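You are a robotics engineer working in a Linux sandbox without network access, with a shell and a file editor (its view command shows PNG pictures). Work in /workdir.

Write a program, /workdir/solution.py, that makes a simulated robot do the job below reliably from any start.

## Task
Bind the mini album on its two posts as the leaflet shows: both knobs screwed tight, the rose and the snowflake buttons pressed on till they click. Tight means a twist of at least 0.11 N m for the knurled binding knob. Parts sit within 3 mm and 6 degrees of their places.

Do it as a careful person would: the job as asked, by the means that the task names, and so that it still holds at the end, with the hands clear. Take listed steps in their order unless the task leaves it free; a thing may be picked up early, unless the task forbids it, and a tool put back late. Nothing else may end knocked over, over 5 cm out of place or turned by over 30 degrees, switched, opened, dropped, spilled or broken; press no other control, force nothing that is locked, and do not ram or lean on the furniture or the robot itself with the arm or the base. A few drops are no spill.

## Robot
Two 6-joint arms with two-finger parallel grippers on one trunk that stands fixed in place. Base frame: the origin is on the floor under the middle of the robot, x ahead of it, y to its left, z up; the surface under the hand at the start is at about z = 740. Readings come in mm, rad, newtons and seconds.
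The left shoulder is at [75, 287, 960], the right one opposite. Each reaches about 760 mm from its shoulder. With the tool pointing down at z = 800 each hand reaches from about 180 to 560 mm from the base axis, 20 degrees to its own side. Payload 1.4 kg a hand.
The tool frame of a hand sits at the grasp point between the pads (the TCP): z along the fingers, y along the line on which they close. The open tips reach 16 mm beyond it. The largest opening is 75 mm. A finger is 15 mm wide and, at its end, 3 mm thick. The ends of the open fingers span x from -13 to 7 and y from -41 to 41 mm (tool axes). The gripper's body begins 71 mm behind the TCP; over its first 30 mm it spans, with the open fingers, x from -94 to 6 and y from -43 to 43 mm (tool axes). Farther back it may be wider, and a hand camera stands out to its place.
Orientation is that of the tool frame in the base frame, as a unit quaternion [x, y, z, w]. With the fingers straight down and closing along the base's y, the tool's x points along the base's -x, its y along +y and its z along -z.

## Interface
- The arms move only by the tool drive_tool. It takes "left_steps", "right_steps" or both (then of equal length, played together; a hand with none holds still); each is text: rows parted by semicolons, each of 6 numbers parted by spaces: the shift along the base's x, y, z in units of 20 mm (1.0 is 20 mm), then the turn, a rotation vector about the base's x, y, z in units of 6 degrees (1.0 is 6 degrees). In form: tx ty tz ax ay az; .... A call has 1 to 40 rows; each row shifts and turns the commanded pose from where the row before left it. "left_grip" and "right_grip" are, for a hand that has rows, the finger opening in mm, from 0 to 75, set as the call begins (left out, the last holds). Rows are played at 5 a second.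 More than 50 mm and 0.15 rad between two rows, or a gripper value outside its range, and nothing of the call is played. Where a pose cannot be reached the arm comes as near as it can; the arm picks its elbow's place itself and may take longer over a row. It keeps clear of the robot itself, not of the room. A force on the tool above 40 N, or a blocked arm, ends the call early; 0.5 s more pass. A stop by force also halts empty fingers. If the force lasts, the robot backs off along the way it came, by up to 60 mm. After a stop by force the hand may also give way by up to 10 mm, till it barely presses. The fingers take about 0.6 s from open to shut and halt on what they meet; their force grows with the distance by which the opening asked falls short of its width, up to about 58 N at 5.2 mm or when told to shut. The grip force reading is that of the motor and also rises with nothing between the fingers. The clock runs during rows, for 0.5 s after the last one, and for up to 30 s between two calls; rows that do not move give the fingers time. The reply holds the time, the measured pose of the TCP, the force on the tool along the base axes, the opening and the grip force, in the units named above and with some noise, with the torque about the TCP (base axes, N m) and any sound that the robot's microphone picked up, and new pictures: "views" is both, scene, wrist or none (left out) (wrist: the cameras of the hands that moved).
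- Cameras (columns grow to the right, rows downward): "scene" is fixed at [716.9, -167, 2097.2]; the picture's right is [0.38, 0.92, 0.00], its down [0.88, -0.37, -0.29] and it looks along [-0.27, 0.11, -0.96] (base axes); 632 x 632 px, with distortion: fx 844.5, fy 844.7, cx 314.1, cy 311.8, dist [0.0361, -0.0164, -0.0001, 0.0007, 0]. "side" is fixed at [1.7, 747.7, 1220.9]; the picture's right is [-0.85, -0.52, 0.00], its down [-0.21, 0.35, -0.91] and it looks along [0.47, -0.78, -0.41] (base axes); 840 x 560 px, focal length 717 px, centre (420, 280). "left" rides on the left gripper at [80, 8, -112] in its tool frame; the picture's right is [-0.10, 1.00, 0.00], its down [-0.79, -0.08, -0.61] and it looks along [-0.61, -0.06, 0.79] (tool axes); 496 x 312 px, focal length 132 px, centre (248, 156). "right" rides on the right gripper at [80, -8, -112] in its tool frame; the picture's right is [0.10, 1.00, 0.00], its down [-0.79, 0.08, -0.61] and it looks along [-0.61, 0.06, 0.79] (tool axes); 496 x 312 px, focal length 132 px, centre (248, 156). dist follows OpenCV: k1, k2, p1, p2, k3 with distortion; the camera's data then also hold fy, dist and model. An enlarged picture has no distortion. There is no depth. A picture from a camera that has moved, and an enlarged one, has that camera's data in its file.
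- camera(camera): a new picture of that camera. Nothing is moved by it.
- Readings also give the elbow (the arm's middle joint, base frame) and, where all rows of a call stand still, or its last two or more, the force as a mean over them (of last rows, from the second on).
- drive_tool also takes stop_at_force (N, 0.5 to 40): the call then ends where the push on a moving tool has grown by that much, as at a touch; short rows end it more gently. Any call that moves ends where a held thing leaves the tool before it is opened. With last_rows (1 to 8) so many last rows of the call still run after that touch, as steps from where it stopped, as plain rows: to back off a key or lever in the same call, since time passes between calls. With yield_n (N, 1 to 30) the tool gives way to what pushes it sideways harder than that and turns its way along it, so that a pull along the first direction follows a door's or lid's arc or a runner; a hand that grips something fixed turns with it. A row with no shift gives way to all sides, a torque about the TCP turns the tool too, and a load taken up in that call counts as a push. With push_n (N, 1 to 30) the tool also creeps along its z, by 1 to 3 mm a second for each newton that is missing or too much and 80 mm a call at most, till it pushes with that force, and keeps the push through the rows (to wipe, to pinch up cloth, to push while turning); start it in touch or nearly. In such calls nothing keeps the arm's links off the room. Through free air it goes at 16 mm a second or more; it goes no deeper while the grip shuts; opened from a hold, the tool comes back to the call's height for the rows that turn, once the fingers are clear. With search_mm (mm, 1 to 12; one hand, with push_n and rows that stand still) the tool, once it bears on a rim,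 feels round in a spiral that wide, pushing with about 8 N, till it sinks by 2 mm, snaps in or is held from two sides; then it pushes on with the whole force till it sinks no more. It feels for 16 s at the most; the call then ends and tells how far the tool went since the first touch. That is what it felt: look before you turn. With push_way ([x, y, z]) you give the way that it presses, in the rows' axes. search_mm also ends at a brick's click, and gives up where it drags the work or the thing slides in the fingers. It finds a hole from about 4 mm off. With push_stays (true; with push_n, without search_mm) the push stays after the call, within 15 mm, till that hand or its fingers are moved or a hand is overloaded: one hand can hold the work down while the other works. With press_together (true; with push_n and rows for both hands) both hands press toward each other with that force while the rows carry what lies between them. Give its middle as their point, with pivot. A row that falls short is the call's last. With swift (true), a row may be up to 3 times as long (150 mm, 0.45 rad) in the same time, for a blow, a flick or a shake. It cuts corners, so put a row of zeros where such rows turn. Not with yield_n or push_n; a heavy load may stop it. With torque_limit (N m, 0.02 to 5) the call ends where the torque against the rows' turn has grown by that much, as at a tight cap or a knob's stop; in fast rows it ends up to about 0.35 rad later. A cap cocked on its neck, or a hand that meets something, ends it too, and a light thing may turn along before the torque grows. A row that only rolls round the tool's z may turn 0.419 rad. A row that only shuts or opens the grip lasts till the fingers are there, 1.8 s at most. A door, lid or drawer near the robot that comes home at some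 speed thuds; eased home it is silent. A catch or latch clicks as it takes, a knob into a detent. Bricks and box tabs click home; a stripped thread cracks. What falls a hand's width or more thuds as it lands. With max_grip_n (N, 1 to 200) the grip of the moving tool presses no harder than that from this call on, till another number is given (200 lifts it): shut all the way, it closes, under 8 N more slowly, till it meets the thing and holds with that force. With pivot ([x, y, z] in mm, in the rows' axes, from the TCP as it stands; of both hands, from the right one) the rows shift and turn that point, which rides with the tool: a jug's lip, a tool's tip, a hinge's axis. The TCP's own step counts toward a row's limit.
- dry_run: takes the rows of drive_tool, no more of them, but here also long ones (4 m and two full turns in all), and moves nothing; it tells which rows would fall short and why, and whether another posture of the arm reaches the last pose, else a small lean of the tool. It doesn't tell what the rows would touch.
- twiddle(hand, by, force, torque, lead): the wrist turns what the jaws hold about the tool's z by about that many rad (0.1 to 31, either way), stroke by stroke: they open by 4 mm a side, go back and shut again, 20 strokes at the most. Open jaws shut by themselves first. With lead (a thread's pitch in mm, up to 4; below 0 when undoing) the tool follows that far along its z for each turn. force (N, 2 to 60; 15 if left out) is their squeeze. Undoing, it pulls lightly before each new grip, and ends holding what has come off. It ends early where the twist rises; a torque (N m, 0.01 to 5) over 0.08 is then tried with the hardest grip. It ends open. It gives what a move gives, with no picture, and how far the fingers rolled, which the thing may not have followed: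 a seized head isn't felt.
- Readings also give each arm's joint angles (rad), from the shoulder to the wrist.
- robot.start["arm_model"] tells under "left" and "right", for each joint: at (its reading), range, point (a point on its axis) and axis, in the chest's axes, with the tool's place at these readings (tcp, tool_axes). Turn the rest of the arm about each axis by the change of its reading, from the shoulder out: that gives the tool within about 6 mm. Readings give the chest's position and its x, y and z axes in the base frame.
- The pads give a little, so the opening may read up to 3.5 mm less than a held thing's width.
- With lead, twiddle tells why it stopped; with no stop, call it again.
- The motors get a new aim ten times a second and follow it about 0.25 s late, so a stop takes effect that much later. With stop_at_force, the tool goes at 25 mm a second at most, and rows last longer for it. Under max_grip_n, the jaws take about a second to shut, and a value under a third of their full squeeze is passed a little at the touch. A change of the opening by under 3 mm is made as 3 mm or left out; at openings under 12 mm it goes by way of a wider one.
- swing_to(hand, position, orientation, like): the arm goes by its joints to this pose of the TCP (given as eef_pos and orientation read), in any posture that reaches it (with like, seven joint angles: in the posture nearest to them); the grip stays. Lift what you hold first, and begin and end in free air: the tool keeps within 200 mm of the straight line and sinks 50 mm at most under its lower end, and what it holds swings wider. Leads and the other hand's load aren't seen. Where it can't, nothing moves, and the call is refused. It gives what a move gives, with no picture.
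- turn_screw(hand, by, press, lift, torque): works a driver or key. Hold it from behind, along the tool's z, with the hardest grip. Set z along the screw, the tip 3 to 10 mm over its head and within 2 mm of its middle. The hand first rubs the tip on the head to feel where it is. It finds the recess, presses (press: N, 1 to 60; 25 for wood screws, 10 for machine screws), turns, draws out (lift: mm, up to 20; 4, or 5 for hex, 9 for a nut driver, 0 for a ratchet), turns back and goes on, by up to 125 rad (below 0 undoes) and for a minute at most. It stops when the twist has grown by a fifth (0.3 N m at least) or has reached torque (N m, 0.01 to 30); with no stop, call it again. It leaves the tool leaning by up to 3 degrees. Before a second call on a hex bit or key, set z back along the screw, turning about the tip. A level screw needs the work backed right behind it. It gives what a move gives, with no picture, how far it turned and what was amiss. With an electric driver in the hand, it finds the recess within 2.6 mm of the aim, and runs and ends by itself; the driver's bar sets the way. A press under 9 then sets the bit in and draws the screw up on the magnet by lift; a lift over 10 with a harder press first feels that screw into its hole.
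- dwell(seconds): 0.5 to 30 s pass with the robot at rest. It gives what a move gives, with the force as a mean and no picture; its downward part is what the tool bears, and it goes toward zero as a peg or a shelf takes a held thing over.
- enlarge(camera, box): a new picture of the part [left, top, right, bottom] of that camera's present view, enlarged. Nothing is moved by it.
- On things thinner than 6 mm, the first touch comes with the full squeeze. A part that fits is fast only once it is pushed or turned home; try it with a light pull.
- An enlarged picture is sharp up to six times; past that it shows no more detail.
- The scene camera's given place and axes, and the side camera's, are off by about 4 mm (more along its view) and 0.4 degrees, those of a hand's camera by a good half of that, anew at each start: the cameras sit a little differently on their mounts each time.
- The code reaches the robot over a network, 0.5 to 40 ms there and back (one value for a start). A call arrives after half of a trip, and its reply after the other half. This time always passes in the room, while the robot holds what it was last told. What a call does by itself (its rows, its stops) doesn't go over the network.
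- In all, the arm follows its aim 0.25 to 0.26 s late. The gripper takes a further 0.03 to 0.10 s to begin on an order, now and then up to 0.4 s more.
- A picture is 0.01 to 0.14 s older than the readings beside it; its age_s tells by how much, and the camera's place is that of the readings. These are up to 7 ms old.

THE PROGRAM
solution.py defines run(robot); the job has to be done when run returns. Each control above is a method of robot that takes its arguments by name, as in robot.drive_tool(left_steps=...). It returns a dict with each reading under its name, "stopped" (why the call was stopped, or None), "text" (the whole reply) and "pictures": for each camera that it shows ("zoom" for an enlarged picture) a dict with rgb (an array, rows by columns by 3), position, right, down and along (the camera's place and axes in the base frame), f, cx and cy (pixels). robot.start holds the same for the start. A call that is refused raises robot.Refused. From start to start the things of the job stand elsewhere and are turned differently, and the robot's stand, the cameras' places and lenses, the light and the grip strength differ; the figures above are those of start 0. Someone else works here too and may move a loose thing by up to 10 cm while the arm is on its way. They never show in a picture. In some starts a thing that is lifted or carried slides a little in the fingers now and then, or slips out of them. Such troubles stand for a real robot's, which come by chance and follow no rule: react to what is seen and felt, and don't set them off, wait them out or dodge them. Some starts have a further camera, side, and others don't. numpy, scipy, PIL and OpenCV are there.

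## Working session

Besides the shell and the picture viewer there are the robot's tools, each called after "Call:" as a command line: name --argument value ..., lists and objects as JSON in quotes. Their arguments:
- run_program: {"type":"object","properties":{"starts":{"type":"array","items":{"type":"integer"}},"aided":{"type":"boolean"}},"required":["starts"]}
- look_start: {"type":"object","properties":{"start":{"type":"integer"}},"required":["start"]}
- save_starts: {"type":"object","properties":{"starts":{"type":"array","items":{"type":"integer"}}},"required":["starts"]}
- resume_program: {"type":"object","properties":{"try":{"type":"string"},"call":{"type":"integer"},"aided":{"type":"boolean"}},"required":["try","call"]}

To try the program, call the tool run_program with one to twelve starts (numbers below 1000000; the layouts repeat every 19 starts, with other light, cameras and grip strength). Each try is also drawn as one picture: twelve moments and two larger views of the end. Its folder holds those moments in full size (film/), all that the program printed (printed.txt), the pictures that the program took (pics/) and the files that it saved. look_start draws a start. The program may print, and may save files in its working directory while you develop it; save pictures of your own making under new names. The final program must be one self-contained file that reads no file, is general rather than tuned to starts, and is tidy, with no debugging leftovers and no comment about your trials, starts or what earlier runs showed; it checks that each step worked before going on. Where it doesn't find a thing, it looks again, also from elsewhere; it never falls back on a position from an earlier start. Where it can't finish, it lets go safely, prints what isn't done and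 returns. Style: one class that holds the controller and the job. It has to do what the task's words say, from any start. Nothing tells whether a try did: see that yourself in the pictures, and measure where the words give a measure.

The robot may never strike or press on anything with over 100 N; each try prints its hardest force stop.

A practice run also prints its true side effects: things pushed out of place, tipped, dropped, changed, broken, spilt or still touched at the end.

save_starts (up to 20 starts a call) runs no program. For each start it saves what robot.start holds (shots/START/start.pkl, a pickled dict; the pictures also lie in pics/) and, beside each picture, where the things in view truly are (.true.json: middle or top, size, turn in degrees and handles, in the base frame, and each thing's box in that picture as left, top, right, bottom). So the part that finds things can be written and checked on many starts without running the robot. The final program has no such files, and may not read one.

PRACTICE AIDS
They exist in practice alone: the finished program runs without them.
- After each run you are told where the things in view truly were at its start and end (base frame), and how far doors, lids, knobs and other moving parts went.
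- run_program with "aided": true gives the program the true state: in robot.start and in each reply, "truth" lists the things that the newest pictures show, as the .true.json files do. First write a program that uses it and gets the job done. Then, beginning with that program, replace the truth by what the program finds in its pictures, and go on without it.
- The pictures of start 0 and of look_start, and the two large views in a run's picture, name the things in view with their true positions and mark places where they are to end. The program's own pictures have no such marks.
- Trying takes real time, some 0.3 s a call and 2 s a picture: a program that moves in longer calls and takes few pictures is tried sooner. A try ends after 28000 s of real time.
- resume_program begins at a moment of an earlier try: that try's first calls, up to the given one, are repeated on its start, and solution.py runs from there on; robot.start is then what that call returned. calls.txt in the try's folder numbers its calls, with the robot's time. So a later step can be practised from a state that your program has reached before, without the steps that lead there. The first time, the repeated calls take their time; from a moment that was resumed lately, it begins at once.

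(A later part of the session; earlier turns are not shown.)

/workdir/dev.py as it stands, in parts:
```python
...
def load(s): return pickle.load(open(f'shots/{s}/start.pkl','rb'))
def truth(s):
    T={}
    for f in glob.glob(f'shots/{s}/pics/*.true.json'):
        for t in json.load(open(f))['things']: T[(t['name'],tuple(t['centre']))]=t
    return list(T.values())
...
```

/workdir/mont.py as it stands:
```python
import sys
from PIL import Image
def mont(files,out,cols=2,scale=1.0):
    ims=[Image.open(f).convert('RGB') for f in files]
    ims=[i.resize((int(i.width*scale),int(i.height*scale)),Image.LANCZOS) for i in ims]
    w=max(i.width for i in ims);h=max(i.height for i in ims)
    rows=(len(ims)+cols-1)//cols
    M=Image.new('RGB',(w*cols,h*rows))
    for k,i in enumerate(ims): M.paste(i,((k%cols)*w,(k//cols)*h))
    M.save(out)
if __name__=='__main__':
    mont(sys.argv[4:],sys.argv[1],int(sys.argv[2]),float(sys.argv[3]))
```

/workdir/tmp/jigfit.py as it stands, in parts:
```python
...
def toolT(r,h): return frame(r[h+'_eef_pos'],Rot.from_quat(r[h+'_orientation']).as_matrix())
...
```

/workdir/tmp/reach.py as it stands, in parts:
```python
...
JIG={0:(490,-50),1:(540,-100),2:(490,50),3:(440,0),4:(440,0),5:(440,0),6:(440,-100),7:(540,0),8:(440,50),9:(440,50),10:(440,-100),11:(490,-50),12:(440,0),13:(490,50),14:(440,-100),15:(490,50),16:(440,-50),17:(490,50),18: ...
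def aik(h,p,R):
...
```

View /workdir/start0/pics/000_scene.png

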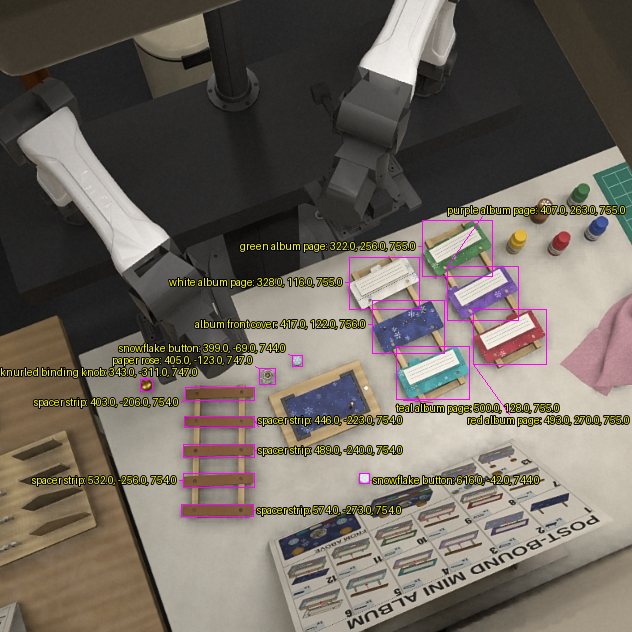

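```bash
cd /workdir && cat tmp/hid2.py tmp/ba.py tmp/reach.py; ls runs/002_start0/pics runs/003_start0/pics; python -c "
import dev,json
for t in dev.truth(0): print(t)
s=dev.load(0); print(s.keys()); print(s['arm_model']); print({k:v for k,v in s['pictures']['left'].items() if k!='rgb'})"
```

```text
import sys; sys.path.insert(0,'.'); sys.path.insert(0,'tmp')
from jigfit import *
from scipy.optimize import least_squares
np.set_printoptions(precision=2,suppress=True,linewidth=190)
L=pickle.load(open('tmp/L4b.pkl','rb')); st=load(0); A=pickle.load(open('runs/004_start0/log.pkl','rb'))
K={h:Kin(st['arm_model'][h],np.array([0,0,960.])) for h in('left','right')}
W=frame((490,-50,752))
for h in K:
    k=K[h]
    X=np.array([inv(toolT(l['r'],h))@campose(l['pic']) for l in L if l['h']==h]); Ttc=frame(X[:,:3,3].mean(0),Rot.from_matrix(X[:,:3,:3]).mean().as_matrix())
    S=[]; play=np.zeros(6); qp=None; F={l['r']['t']:l for l in L}
    for l in A:
        if l['h']!=h: continue
        q=np.array(l['r'][h+'_joint angles'])[[0,1,3,4,5,6]]
        rd=campose(l['pic'])@inv(Ttc) if l['pic'] and l['tag']!='finger' else toolT(l['r'],h); qr,_=k.ik(rd[:3,3],rd[:3,:3],q); qc,_=k.ik(*l['cmd'],q)
        if qp is not None: play=np.clip(play+(qr-qp)/.0027,-1,1)
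        else: play=np.sign(qc-qr)
        qp=qr
        if l['r']['t'] in F:
            p,R,J,P=k.fk(qr,True); m=p+R@np.array([-44,0,-140]); g=np.cross(J[3:].T,m-P)[:,2]/400
            S.append((qr,play.copy(),g,W@inv(F[l['r']['t']]['fit']['T'])@inv(Ttc),(qc-qr)/.01,l['tag']))
    for name,use in dict(joints=[0,1],jointsTool=[0,1,2],tool=[0,2],toolplay=[0,2,4],jtp=[0,1,2,4],jtpg=[0,1,2,3,4],jtlg=[0,1,2,3,5],jpg=[0,1,3,4],tpg=[0,2,3,4]).items():
        sig=np.array([[5,5,5,.005,.005,.005],[.05]*6,[5,5,5,.07,.07,.07],[.02]*6,[.003]*6,[.003]*6]); 
        for i in range(6):
            if i not in use: sig[i]*=1e-4
        if 2 not in use: sig[2]=[2,2,2,.004,.004,.004]
        def err(z):
            x=z.reshape(6,6)*sig; E=[]
            for q,pl,g,tr,lag,_ in S:
                T=frame(*k.fk(q+x[1]+x[3]*g+x[4]*pl+x[5]*lag))@twist(x[2]); T=frame(T[:3,3]+x[0,:3],rot(x[0,3:])@T[:3,:3])
                E.append(np.r_[tr[:3,3]-T[:3,3],np.degrees(vec(tr[:3,:3]@T[:3,:3].T))])
            return np.array(E)
        r=least_squares(lambda z:np.r_[(err(z)/[.25,.25,.25,.07,.07,.07]).ravel(),z],np.zeros(36))
        print(h,name,'%.0f'%r.cost,np.sqrt((err(r.x)**2).mean(0)))
        if name in('jtpg',): print(r.x.reshape(6,6)*sig*np.array([[1,1,1,1e3,1e3,1e3],[1e3]*6,[1,1,1,1e3,1e3,1e3],[1e3]*6,[1e3]*6,[1e3]*6]))
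import sys; sys.path.insert(0,'.'); sys.path.insert(0,'tmp')
from jigfit import *
def ba(L,model,d,keys,its=6,prior=.5):
    d=dict(d)
    for it in range(its):
        M=model(d); A=np.eye(len(keys))/prior**2; b=np.zeros(len(keys))
        for l in L:
            f=fit(l['pic'],M,l['fit']['T'],hidden=l['hid'],reaches=(3,2,2) if it else (5,3,2)); l['fit']=f
            K=[]
            for k in keys:
                M2=model({**d,k:d[k]+1e-3})
                if len(M2)!=len(M): M2=2*M-model({**d,k:d[k]-1e-3})
                K.append(((outline(l['pic'],M2,f['T'])[1]-f['uv'])*f['nrm']).sum(1)/1e-3)
            K=np.array(K).T; J=f['J']; w=f['ok']*M[:,10]*(np.abs(f['r'])<2.5)/(1+(f['r']/(1.0 if it<its-2 else .5))**2)
            Q=K-J@np.linalg.solve((J.T*w)@J+1e-6*np.eye(6),(J.T*w)@K)
            A+=(Q.T*w)@Q; b+=(Q.T*w)@f['r']
        x=np.linalg.solve(A,b)
        for k,v in zip(keys,x): d[k]+=v
        print({k:round(float(d[k]),2) for k in keys},'%.3f %.3f'%(np.mean([l['fit']['share'] for l in L]),np.mean([l['fit']['rms'] for l in L])))
    return d
def jig2(d):
    L=(.33,.33,.33); Y=(-.7,0,.7); B=(.7,0,-.7); E=[]
    E.append(rect(-d['bx'],d['bx'],-d['by'],d['by'],d['tz'],cut=4,drop=d['bz']+d['tz'],w=Y,weight=.4))
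    o=dict(z=d['oz'],drop=d['oz'],w=L)
    for s in(1,-1):
        pts=[(31.5,d['ay']),(d['ox'],d['ay']),(d['ox'],d['oy']),(-d['ox'],d['oy']),(-d['ox'],d['ay']),(-31.5,d['ay'])]
        for a,b in zip(pts,pts[1:]):
            a,b=np.array(a)*s,np.array(b)*s; t=(b-a)/np.linalg.norm(b-a); E.append(edge(a+.7*t,b-.7*t,step=2,**o))
        E.append(edge((s*d['cx'],-38*s),(s*d['cx'],38*s),d['cz'],w=B))
        E.append(rod(d['px'],36*s,8,38,d['pr']))
        E.append(ring(0,s*d['sy'],d['sz'],d['sr'],drop=d['sz'],w=(.7,0,-.7),weight=1))
        E.append(ring(d['px'],36*s,d['tip'],d['tr'],w=(0,0,0),weight=.5,n=8))
    return np.vstack(E)
if __name__=='__main__':
    L=[l for l in pickle.load(open('tmp/L4.pkl','rb')) if l['fit']['share']>.6]
    d=dict(DIM,tz=-.5,sy=72,sz=.5,sr=3.3,tip=46,tr=1.5)
    d=ba([l for l in L if l['tag']!='tri'],jig2,d,['bx','by','bz','tz','ox','oy','oz','cx','cz','ay','px','pr','sy','sz','sr'],its=8)
    M=jig2(d)
    for l in L: l['fit']=fit(l['pic'],M,l['fit']['T'],hidden=l['hid'],reaches=(4,3,2,2))
    pickle.dump(L,open('tmp/L4b.pkl','wb'))
    ims=[]
    for i in (3,4,22,25):
        l=L[i]; im=draw(l['pic'],l['fit'],4); u=np.clip(int(l['fit']['uv'][:,0].mean()*4)-450,0,1984-900); ims.append(im[:1000,u:u+900])
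    save('tmp/a.png',np.hstack(ims[::2]))
import sys; sys.path.insert(0,'.')
from dev import *; from kin import *
np.set_printoptions(precision=2,suppress=True,linewidth=150)
st=load(0); K={h:Kin(st['arm_model'][h],np.array(st['chest position'])) for h in('left','right')}
D=np.diag([-1.,1,-1]); d=np.radians
JIG={0:(490,-50),1:(540,-100),2:(490,50),3:(440,0),4:(440,0),5:(440,0),6:(440,-100),7:(540,0),8:(440,50),9:(440,50),10:(440,-100),11:(490,-50),12:(440,0),13:(490,50),14:(440,-100),15:(490,50),16:(440,-50),17:(490,50),18:(440,0)}
def aik(h,p,R):
    # analytic, nominal geometry
    sg=1 if h=='left' else -1
    x,z=R[:,0],R[:,2]
    w=p-44.0*x-166.4*z  # J6 point on roll axis
    v=w-np.array([60,300*sg,960.]); a=np.arctan2(v[1],v[0]); r=np.hypot(v[0],v[1])
    er=np.array([np.cos(a),np.sin(a),0]); et=np.array([-np.sin(a),np.cos(a),0])
    zr,zt,zz=z@er,z@et,z[2]
    pit=np.arctan2(zr,-zz); 
    u=np.array([r-20-74*np.sin(pit), v[2]+74*np.cos(pit)])
    L=np.linalg.norm(u)
    ax6=er*np.cos(pit)+np.array([0,0,np.sin(pit)])
    q7=np.arctan2(np.cross(-ax6,x)@(-z),-ax6@x)*sg*-1
    return L,q7,pit
def ok(h,p,R,Lmax=500):
    L,q7,pit=aik(h,p,R); return L<Lmax and abs(q7)<1.95
def best(h,poses,alphas,Lmax=500):
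    out=[]
    for side in (1,-1):
        for b in range(0,40,1):
            f=None
            for al in alphas:
                # lean: al about base x (tool z toward -y*sg), b about base y (tool z toward +x)
                sg=1 if h=='left' else -1
                G=rot([0,-d(b),0])@rot([-d(al)*sg,0,0])@rot([0,0,-side*sg*np.pi/2])@D
                if all(ok(h,np.array(p,float),rot([0,0,d(yaw)])@G,Lmax) for p,yaw in poses): f=al;break
            if f is not None: out.append((b,f,'own' if side==1 else 'far')); break
    return out
if __name__=='__main__':
  k=K['left']; q=np.array([.5,.9,1.2,1.0,1.4,-.8]); p,R=k.fk(q); print(aik('left',p,R))
  for s in range(19):
    jx,jy=JIG[s]; print(s,JIG[s])
    for t in sorted(truth(s),key=lambda t:(t['name'],t['centre'][0])):
        if 'page' in t['name'] or 'cover' in t['name'] or 'spacer' in t['name']:
            c=t['centre']; sp='spacer' in t['name']
            poses=[((c[0],c[1],758),t['yaw']+90),((c[0],c[1],800),t['yaw']+90),((jx+17*sp,jy,760),0),((jx+17*sp,jy,810),0)]
            h='right' if sp else 'left'
            b=best(h,poses,[0,5,-5,10,-10,15,-15,20,25])
            if min(x[0] for x in b+[(99,)])>0: print('    ',t['name'][:6],c[:2],b)
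runs/002_start0/pics:
000_left.json
000_left.png
000_right.json
000_right.png
000_scene.json
000_scene.png
000_side.json
000_side.png
001_scene.json
001_scene.png
002_zoom.json
002_zoom.png
003_zoom.json
003_zoom.png
004_zoom.json
004_zoom.png
005_zoom.json
005_zoom.png
006_zoom.json
006_zoom.png
007_zoom.json
007_zoom.png
008_zoom.json
008_zoom.png
009_zoom.json
009_zoom.png
010_zoom.json
010_zoom.png
011_zoom.json
011_zoom.png
012_zoom.json
012_zoom.png
013_zoom.json
013_zoom.png
014_zoom.json
014_zoom.png
015_zoom.json
015_zoom.png
016_zoom.json
016_zoom.png
017_zoom.json
017_zoom.png
018_zoom.json
018_zoom.png

runs/003_start0/pics:
000_left.json
000_left.png
000_right.json
000_right.png
000_scene.json
000_scene.png
000_side.json
000_side.png
002_left.json
002_left.png
002_scene.json
002_scene.png
006_zoom.json
006_zoom.png
007_zoom.json
007_zoom.png
077_left.json
077_left.png
078_zoom.json
078_zoom.png
079_zoom.json
079_zoom.png
080_left.json
080_left.png
081_zoom.json
081_zoom.png
{'name': 'purple album page', 'centre': [407.0, 263.0, 755.0], 'size': [110.0, 57.0, 6.0], 'yaw': -84.0, 'tilt': 0, 'foot_top_z': [752.0, 758.0], 'box': [292, 127, 332, 143]}
{'name': 'spacer strip', 'centre': [403.0, -206.0, 754.0], 'size': [110.0, 16.0, 4.0], 'yaw': -110.0, 'tilt': 0, 'foot_top_z': [752.0, 756.0], 'box': [144, 122, 182, 138]}
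{'name': 'teal album page', 'centre': [500.0, 128.0, 755.0], 'size': [110.0, 57.0, 6.0], 'yaw': -89.0, 'tilt': 0, 'foot_top_z': [752.0, 758.0], 'box': [251, 149, 282, 161]}
{'name': 'spacer strip', 'centre': [446.0, -223.0, 754.0], 'size': [110.0, 16.0, 4.0], 'yaw': -113.0, 'tilt': 0, 'foot_top_z': [752.0, 756.0], 'box': [146, 133, 182, 148]}
{'name': 'white album page', 'centre': [328.0, 116.0, 755.0], 'size': [110.0, 57.0, 6.0], 'yaw': -85.0, 'tilt': 0, 'foot_top_z': [752.0, 758.0], 'box': [248, 99, 289, 120]}
{'name': 'spacer strip', 'centre': [489.0, -240.0, 754.0], 'size': [110.0, 16.0, 4.0], 'yaw': -111.0, 'tilt': 0, 'foot_top_z': [752.0, 756.0], 'box': [147, 144, 181, 156]}
{'name': 'red album page', 'centre': [493.0, 270.0, 755.0], 'size': [110.0, 57.0, 6.0], 'yaw': -87.0, 'tilt': 0, 'foot_top_z': [752.0, 758.0], 'box': [298, 148, 322, 160]}
{'name': 'spacer strip', 'centre': [532.0, -256.0, 754.0], 'size': [110.0, 16.0, 4.0], 'yaw': -109.0, 'tilt': 0, 'foot_top_z': [752.0, 756.0], 'box': [149, 153, 180, 164]}
{'name': 'green album page', 'centre': [322.0, 256.0, 755.0], 'size': [110.0, 57.0, 6.0], 'yaw': -83.0, 'tilt': 0, 'foot_top_z': [752.0, 758.0], 'box': [297, 96, 344, 120]}
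{'name': 'spacer strip', 'centre': [574.0, -273.0, 754.0], 'size': [110.0, 16.0, 4.0], 'yaw': -112.0, 'tilt': 0, 'foot_top_z': [752.0, 756.0], 'box': [150, 161, 180, 171]}
{'name': 'album front cover', 'centre': [417.0, 122.0, 756.0], 'size': [110.0, 50.0, 7.0], 'yaw': -88.0, 'tilt': 0, 'foot_top_z': [752.0, 759.0], 'box': [250, 129, 285, 143]}
{'name': 'knurled binding knob', 'centre': [327.0, -149.0, 747.0], 'size': [18.0, 18.0, 14.0], 'yaw': -83.0, 'tilt': 0, 'foot_top_z': [740.0, 753.0], 'box': [169, 102, 178, 110]}
{'name': 'knurled binding knob', 'centre': [343.0, -311.0, 747.0], 'size': [18.0, 18.0, 14.0], 'yaw': -51.0, 'tilt': 0, 'foot_top_z': [740.0, 753.0], 'box': [115, 106, 126, 114]}
{'name': 'paper rose', 'centre': [405.0, -123.0, 747.0], 'size': [25.0, 25.0, 13.0], 'yaw': -93.0, 'tilt': 0, 'foot_top_z': [740.0, 753.0], 'box': [186, 126, 195, 134]}
{'name': 'snowflake button', 'centre': [616.0, -42.0, 744.0], 'size': [16.0, 16.0, 8.0], 'yaw': -57.0, 'tilt': 0, 'foot_top_z': [740.0, 748.0]}
{'name': 'snowflake button', 'centre': [399.0, -69.0, 744.0], 'size': [16.0, 16.0, 8.0], 'yaw': -17.0, 'tilt': 0, 'foot_top_z': [740.0, 748.0]}
dict_keys(['stopped', 'text', 't', 'left_eef_pos', 'left_orientation', 'left_force', 'left_moment', 'left_width', 'left_grasp_force', 'left_joint angles', 'left_elbow', 'right_eef_pos', 'right_orientation', 'right_force', 'right_moment', 'right_width', 'right_grasp_force', 'right_joint angles', 'right_elbow', 'chest position', 'chest axes', 'pictures', 'arm_model'])
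{'left': {'at': [0.73042, 0.22393, 0.0, 1.46102, 1.45002, 1.58441, 0.71785], 'range': [[-2.58309, 3.01942], [-1.53589, 2.05949], [0.0, 0.0], [0.03491, 3.05433], [-1.53589, 1.53589], [0.03491, 3.10669], [-2.05949, 2.05949]], 'point': [[60.0, 300.0, -40.9], [74.9, 286.6, 0.0], [74.9, 286.6, 0.0], [118.6, 247.5, 257.4], [305.0, 80.6, 289.1], [334.8, 53.9, 215.3], [305.8, 80.5, 179.8]], 'axis': [[0.0, 0.0, -1.0], [0.6671, 0.7449, 0.0], [0.0, 0.0, 0.0], [0.6671, 0.7449, 0.0], [0.6671, 0.7449, 0.0], [0.7449, -0.6671, 0.0065], [-0.0139, -0.0058, 0.9999]], 'slides': [False, False, False, False, False, False, False], 'tcp': [263.7, 81.8, 48.2], 'tool_axes': [[-0.9998, 0.0124, -0.0138], [0.0123, 0.9999, 0.0059], [0.0139, 0.0058, -0.9999]]}, 'right': {'at': [0.29025, 0.24609, 0.0, 1.61024, 1.29119, 1.56312, 0.28746], 'range': [[-2.58309, 3.01942], [-1.53589, 2.05949], [0.0, 0.0], [0.03491, 3.05433], [-1.53589, 1.53589], [0.03491, 3.10669], [-2.05949, 2.05949]], 'point': [[60.0, -300.0, -40.9], [79.2, -294.3, 0.0], [79.2, -294.3, 0.0], [140.8, -275.9, 256.0], [382.2, -203.8, 244.6], [419.7, -192.6, 170.4], [381.5, -203.7, 135.3]], 'axis': [[0.0, 0.0, 1.0], [-0.2861, 0.9582, 0.0], [0.0, 0.0, 0.0], [-0.2861, 0.9582, 0.0], [-0.2861, 0.9582, 0.0], [-0.9582, -0.2861, 0.006], [-0.0079, 0.0056, -1.0]], 'slides': [False, False, False, False, False, False, False], 'tcp': [336.5, -203.1, 4.7], 'tool_axes': [[-1.0, -0.0027, 0.0079], [-0.0026, 1.0, 0.0056], [-0.0079, 0.0056, -1.0]]}}
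{'position': array([ 183.2,   89.3, 1119.5]), 'right': array([0.1105, 0.9939, 0.0057]), 'down': array([ 0.7765, -0.0899,  0.6236]), 'along': array([ 0.6203, -0.0645, -0.7817]), 'f': 132.2, 'cx': 248.0, 'cy': 156.0, 'age_s': 0.018}
```

```bash
cd /workdir && python mont.py tmp/m1.png 3 0.7 runs/002_start0/pics/00[2-9]_zoom.png runs/002_start0/pics/010_zoom.png && python mont.py tmp/m2.png 2 1.3 runs/003_start0/pics/00[67]_zoom.png runs/003_start0/pics/07[89]_zoom.png runs/003_start0/pics/077_left.png runs/003_start0/pics/081_zoom.png
```

```text
(no output)
```

View /workdir/tmp/m1.png

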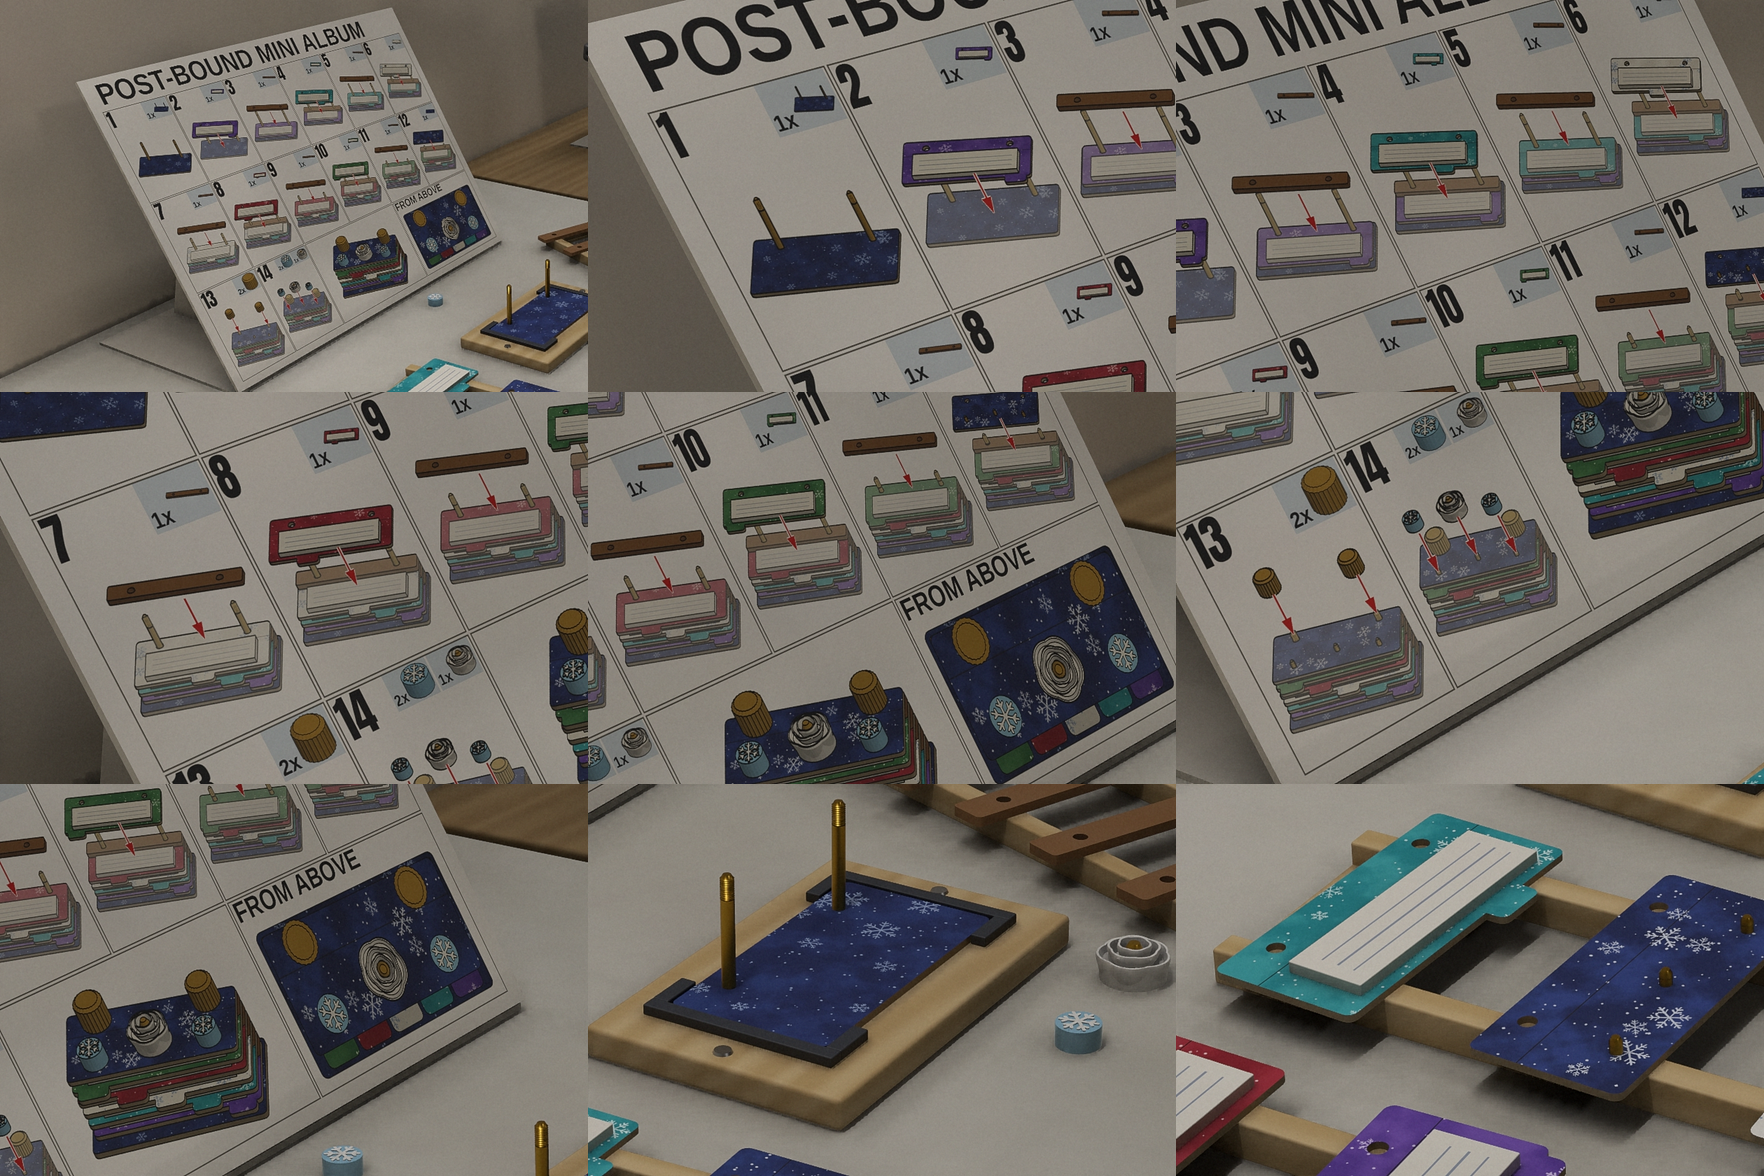

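View /workdir/tmp/m2.png

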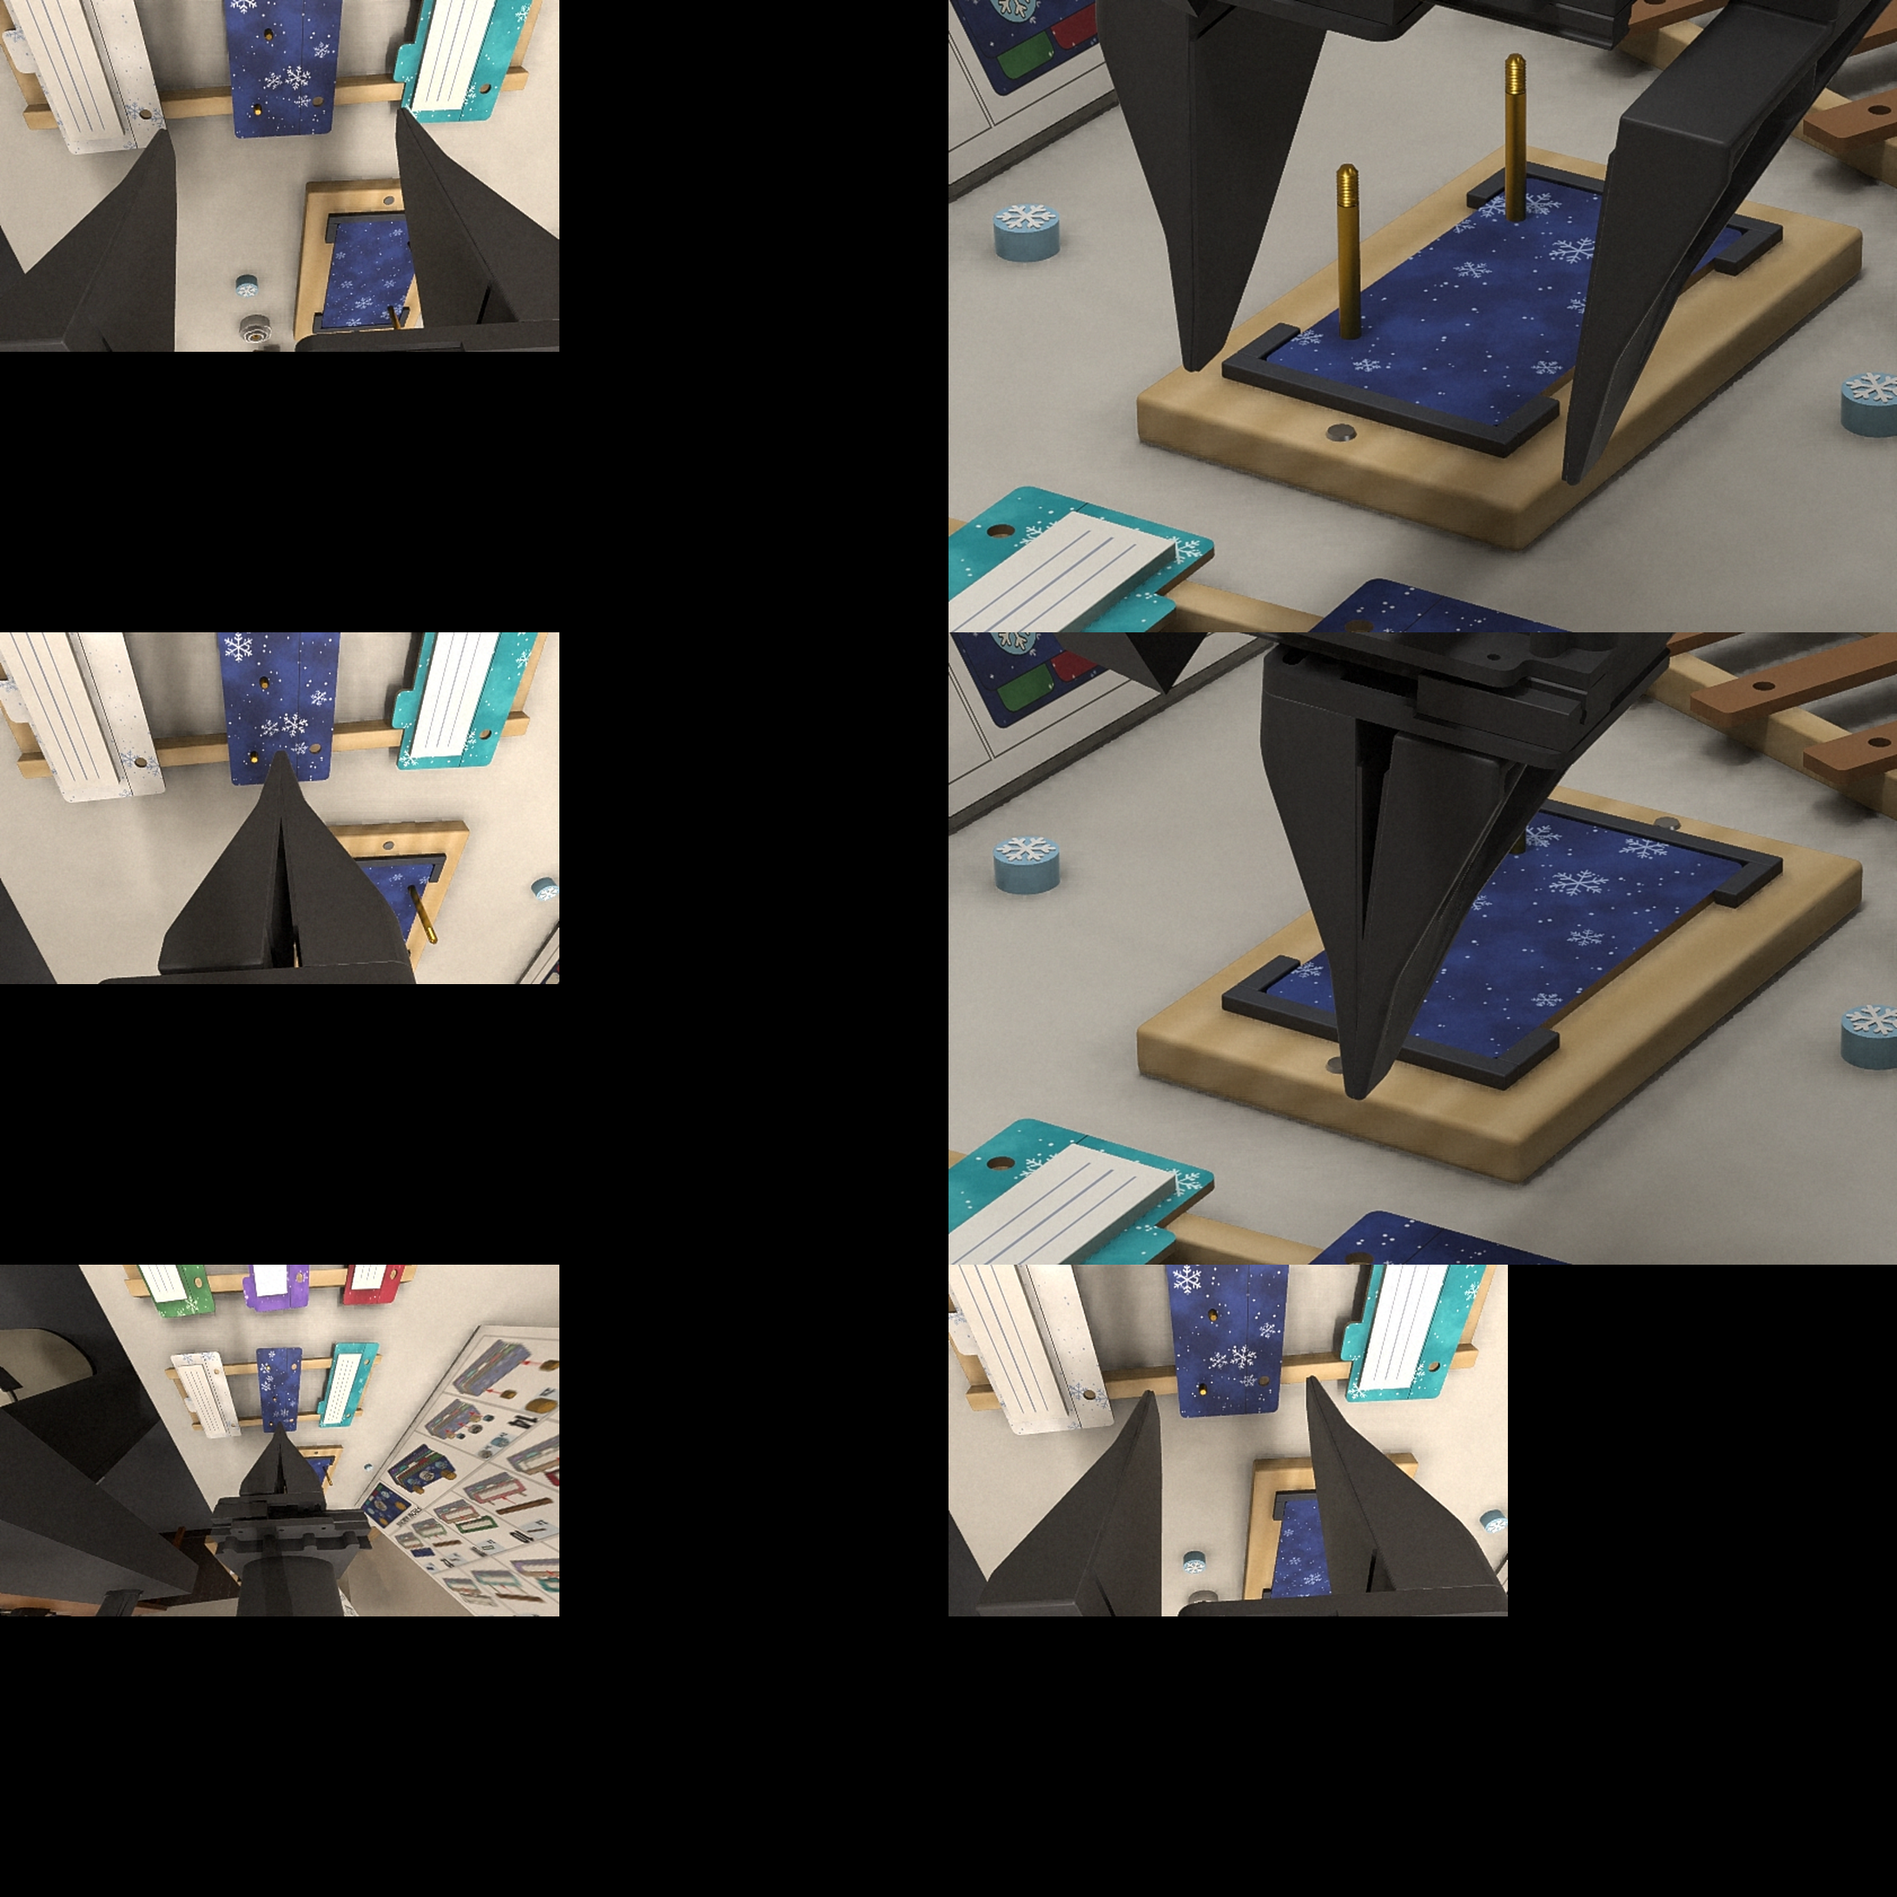

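```bash
cd /workdir && cat tmp/jigfit.py | head -30; cat > tmp/stiff.py <<'E'
import sys; sys.path.insert(0,'.'); sys.path.insert(0,'tmp')
from jigfit import *
np.set_printoptions(precision=2,suppress=True,linewidth=190)
st=load(0); A=pickle.load(open('runs/004_start0/log.pkl','rb'))
for h in('left','right'):
    k=Kin(st['arm_model'][h],np.array([0,0,960.])); X=[];Y=[];Q=[]
    for l in A:
        if l['h']!=h: continue
        r=l['r']; q=np.array(r[h+'_joint angles'])[[0,1,3,4,5,6]]; rd=toolT(r,h)
        qr,_=k.ik(rd[:3,3],rd[:3,:3],q); qc,_=k.ik(*l['cmd'],q); p,R,J,P=k.fk(qr,True)
        X.append(qc-qr); Y.append(J[:3].T@np.array(r[h+'_force'])/1000+J[3:].T@np.array(r[h+'_moment'])); Q.append(qr-q)
    X,Y=np.array(X),np.array(Y); print(h,len(X),np.mean(Q,0)*1e3,np.std(Q,0)*1e3)
    for j in range(6):
        c=np.polyfit(X[:,j],Y[:,j],1); print(j,c,np.std(Y[:,j]-np.polyval(c,X[:,j])).round(3),np.std(Y[:,j]).round(3), np.percentile(X[:,j]*1e3,[5,50,95]))
print(A[5]['r']['text'])
E
python tmp/stiff.py
```

```text
import sys; sys.path.insert(0,'.')
from dev import *; from vis import *; from kin import Kin
np.set_printoptions(precision=2,suppress=True,linewidth=170)
DIM=dict(bx=49.7,by=79.5,bz=12,ox=37.2,oy=63.5,oz=3.5,cx=30.5,cz=2.5,ay=40,px=21,pr=2.5,iy=57.5)
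def jig(d):
    L=(.33,.33,.33); Y=(-.7,0,.7); B=(.7,0,-.7); E=[]
    E.append(rect(-d['bx'],d['bx'],-d['by'],d['by'],-.5,cut=4,drop=d['bz']-1,w=Y,weight=.4))
    o=dict(z=d['oz'],drop=d['oz'],w=L)
    for s in(1,-1):
        pts=[(d['cx']+1,d['ay']),(d['ox'],d['ay']),(d['ox'],d['oy']),(-d['ox'],d['oy']),(-d['ox'],d['ay']),(-d['cx']-1,d['ay'])]
        for a,b in zip(pts,pts[1:]):
            a,b=np.array(a)*s,np.array(b)*s; t=(b-a)/np.linalg.norm(b-a); E.append(edge(a+.7*t,b-.7*t,step=2,**o))
        E.append(edge((s*d['cx'],-38*s),(s*d['cx'],38*s),d['cz'],w=B))
        E.append(rod(d['px'],36*s,8,42,d['pr']))
    return np.vstack(E)
def toolT(r,h): return frame(r[h+'_eef_pos'],Rot.from_quat(r[h+'_orientation']).as_matrix())
if __name__=='__main__':
    L=[l for l in pickle.load(open('runs/004_start0/log.pkl','rb')) if l['pic'] and l['tag']!='finger']
    W=frame((490,-50,752)); M=jig(DIM); ims=[]
    for l in L:
        p=l['pic'];h=l['h']; Tc=campose(p); hid=shade(p,fingers(inv(Tc)@toolT(l['r'],h),75))
        s,T=coarse(p,M,inv(Tc)@W,2,35,np.radians(np.arange(-8,8.1,2)),hidden=hid)
        f=fit(p,M,T,hidden=hid,reaches=(10,8,5,3,2,2)); l['fit']=f; l['hid']=hid
        true=W@inv(f['T'])@inv(Tc)@toolT(l['r'],h); rd=toolT(l['r'],h)
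        print(h[0],l['tag'],'%.2f %.2f %d %.2f'%(s,f['share'],f['n'],f['rms']),true[:3,3]-rd[:3,3],np.degrees(vec(true[:3,:3]@rd[:3,:3].T)))
        im=draw(p,f); im[cv2.resize(cv2.morphologyEx(hid,cv2.MORPH_GRADIENT,np.ones((2,2))),None,fx=2,fy=2)>128]=(255,255,0); ims.append(im)
    pickle.dump(L,open('tmp/L4.pkl','wb'))
    save('tmp/a.png',np.vstack([np.hstack([ims[1],ims[4]]),np.hstack([ims[23],ims[26]])]))
left 33 [-0.06 -0.06  0.19 -0.04  0.08 -0.1 ] [0.73 1.29 1.89 1.56 0.96 1.08]
0 [-33.54  -0.05] 0.313 0.356 [-5.71  2.96  8.04]
1 [10.46  0.11] 0.405 0.426 [-18.9   -9.63  15.8 ]
2 [-16.89   0.08] 0.733 0.748 [-15.99   2.38  14.47]
3 [-37.25  -0.11] 0.52 0.641 [-20.24  -2.44   8.61]
4 [5.7  0.03] 0.094 0.104 [-11.06   1.36   9.36]
5 [-10.41   0.04] 0.08 0.107 [-6.88  1.97 12.45]
right 31 [-0.17  0.22  0.23 -0.31 -0.39 -0.18] [0.74 1.04 2.   1.81 0.96 0.92]
0 [-33.19   0.01] 0.274 0.321 [-6.32 -0.19  7.32]
1 [18.17  0.04] 0.263 0.35 [-17.83  -0.43  15.26]
2 [-64.   -0.4] 0.544 0.762 [-16.85  -5.88   8.87]
3 [-24.16   0.03] 0.523 0.576 [-11.15   2.24  18.51]
4 [ 3.46 -0.  ] 0.102 0.105 [-10.6   -0.89  10.94]
5 [-12.12  -0.02] 0.082 0.116 [-10.74  -3.18   8.31]Traceback (most recent call last):
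  File "/workdir/tmp/stiff.py", line 15, in <module>
    print(A[5]['r']['text'])
          ~~~~~~~~~^^^^^^^^
KeyError: 'text'
```

```bash
cd /workdir && cat > tmp/reach2.py <<'E'
import sys; sys.path.insert(0,'.'); sys.path.insert(0,'tmp')
from reach import *
def need(h,c,yaw,z,al,oy,ox=0,Lmax=505):
    sg=1 if h=='left' else -1
    for b in range(0,45):
        G=rot([0,0,d(yaw)])@rot([0,-d(b),0])@rot([-d(al)*sg,0,0])@rot([0,0,-sg*np.pi/2])@D
        p=np.array([c[0],c[1],z])+rot([0,0,d(yaw)])@np.array([ox,oy*sg,0])-13*G[:,2]
        L,q7,pit=aik(h,p,G)
        if L<Lmax and abs(q7)<2.0: return b
    return 99
seen=set()
for s in range(19):
    jx,jy=JIG[s]
    for t in sorted(truth(s),key=lambda t:(t['name'],t['centre'][0])):
        if 'page' in t['name'] or 'cover' in t['name'] or 'spacer' in t['name']:
            c=t['centre']; sp='spacer' in t['name']; h='right' if sp else 'left'
            b=[need(h,c,t['yaw']+90,753,al,0) for al in (0,15,30,40)]
            if b[1]>3: print(s,t['name'][:6],c[:2],t['yaw']+90,b,'jig',JIG[s])
for j in sorted(set(JIG.values())):
    print(j,[[need(h,(j[0]+ox,j[1]),0,760,al,oy) for al in (0,15,30,40)] for h,ox in(('left',3.5),('right',20.5),('right',3.5)) for oy in (0,20)])
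print(set(t['name'] for s in range(19) for t in truth(s)))
E
python tmp/reach2.py
```

```text
1 red al [590.0, 183.0] -7.0 [6, 5, 4, 5] jig (540, -100)
1 spacer [603.0, -275.0] 2.0 [6, 5, 6, 9] jig (540, -100)
1 spacer [649.0, -275.0] -1.0 [17, 15, 16, 18] jig (540, -100)
1 teal a [619.0, 47.0] -3.0 [28, 20, 15, 13] jig (540, -100)
7 red al [601.0, 281.0] -3.0 [5, 5, 7, 9] jig (540, 0)
7 spacer [605.0, -188.0] 7.0 [9, 8, 8, 9] jig (540, 0)
7 spacer [651.0, -183.0] 4.0 [21, 18, 17, 18] jig (540, 0)
7 teal a [621.0, 144.0] -7.0 [16, 13, 12, 13] jig (540, 0)
13 spacer [599.0, -125.0] -1.0 [15, 9, 5, 3] jig (490, 50)
14 red al [646.0, 198.0] 4.0 [21, 16, 13, 13] jig (440, -100)
15 spacer [600.0, -130.0] -6.0 [17, 9, 3, 0] jig (490, 50)
17 red al [624.0, 363.0] 0.0 [10, 11, 15, 19] jig (490, 50)
(440, -100) [[24, 5, 0, 0], [18, 1, 0, 0], [0, 0, 0, 0], [0, 0, 0, 0], [0, 0, 0, 0], [0, 0, 0, 0]]
(440, -50) [[10, 0, 0, 0], [5, 0, 0, 0], [0, 0, 0, 0], [0, 0, 0, 0], [0, 0, 0, 0], [0, 0, 0, 0]]
(440, 0) [[0, 0, 0, 0], [0, 0, 0, 0], [2, 0, 0, 0], [0, 0, 0, 0], [0, 0, 0, 0], [0, 0, 0, 0]]
(440, 50) [[0, 0, 0, 0], [0, 0, 0, 0], [13, 0, 0, 0], [9, 0, 0, 0], [10, 0, 0, 0], [5, 0, 0, 0]]
(490, -50) [[21, 6, 0, 0], [16, 3, 0, 0], [5, 0, 0, 0], [2, 0, 0, 0], [1, 0, 0, 0], [0, 0, 0, 0]]
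(490, 50) [[1, 0, 0, 0], [0, 0, 0, 0], [25, 10, 0, 0], [20, 7, 0, 0], [21, 6, 0, 0], [16, 3, 0, 0]]
(540, -100) [[99, 28, 15, 8], [41, 24, 12, 5], [9, 3, 0, 0], [7, 1, 0, 0], [5, 0, 0, 0], [3, 0, 0, 0]]
(540, 0) [[21, 10, 1, 0], [17, 7, 0, 0], [25, 13, 5, 0], [21, 11, 3, 0], [21, 10, 1, 0], [17, 7, 0, 0]]
{'purple album page', 'album front cover', 'paper rose', 'knurled binding knob', 'teal album page', 'snowflake button', 'green album page', 'red album page', 'white album page', 'spacer strip'}
```

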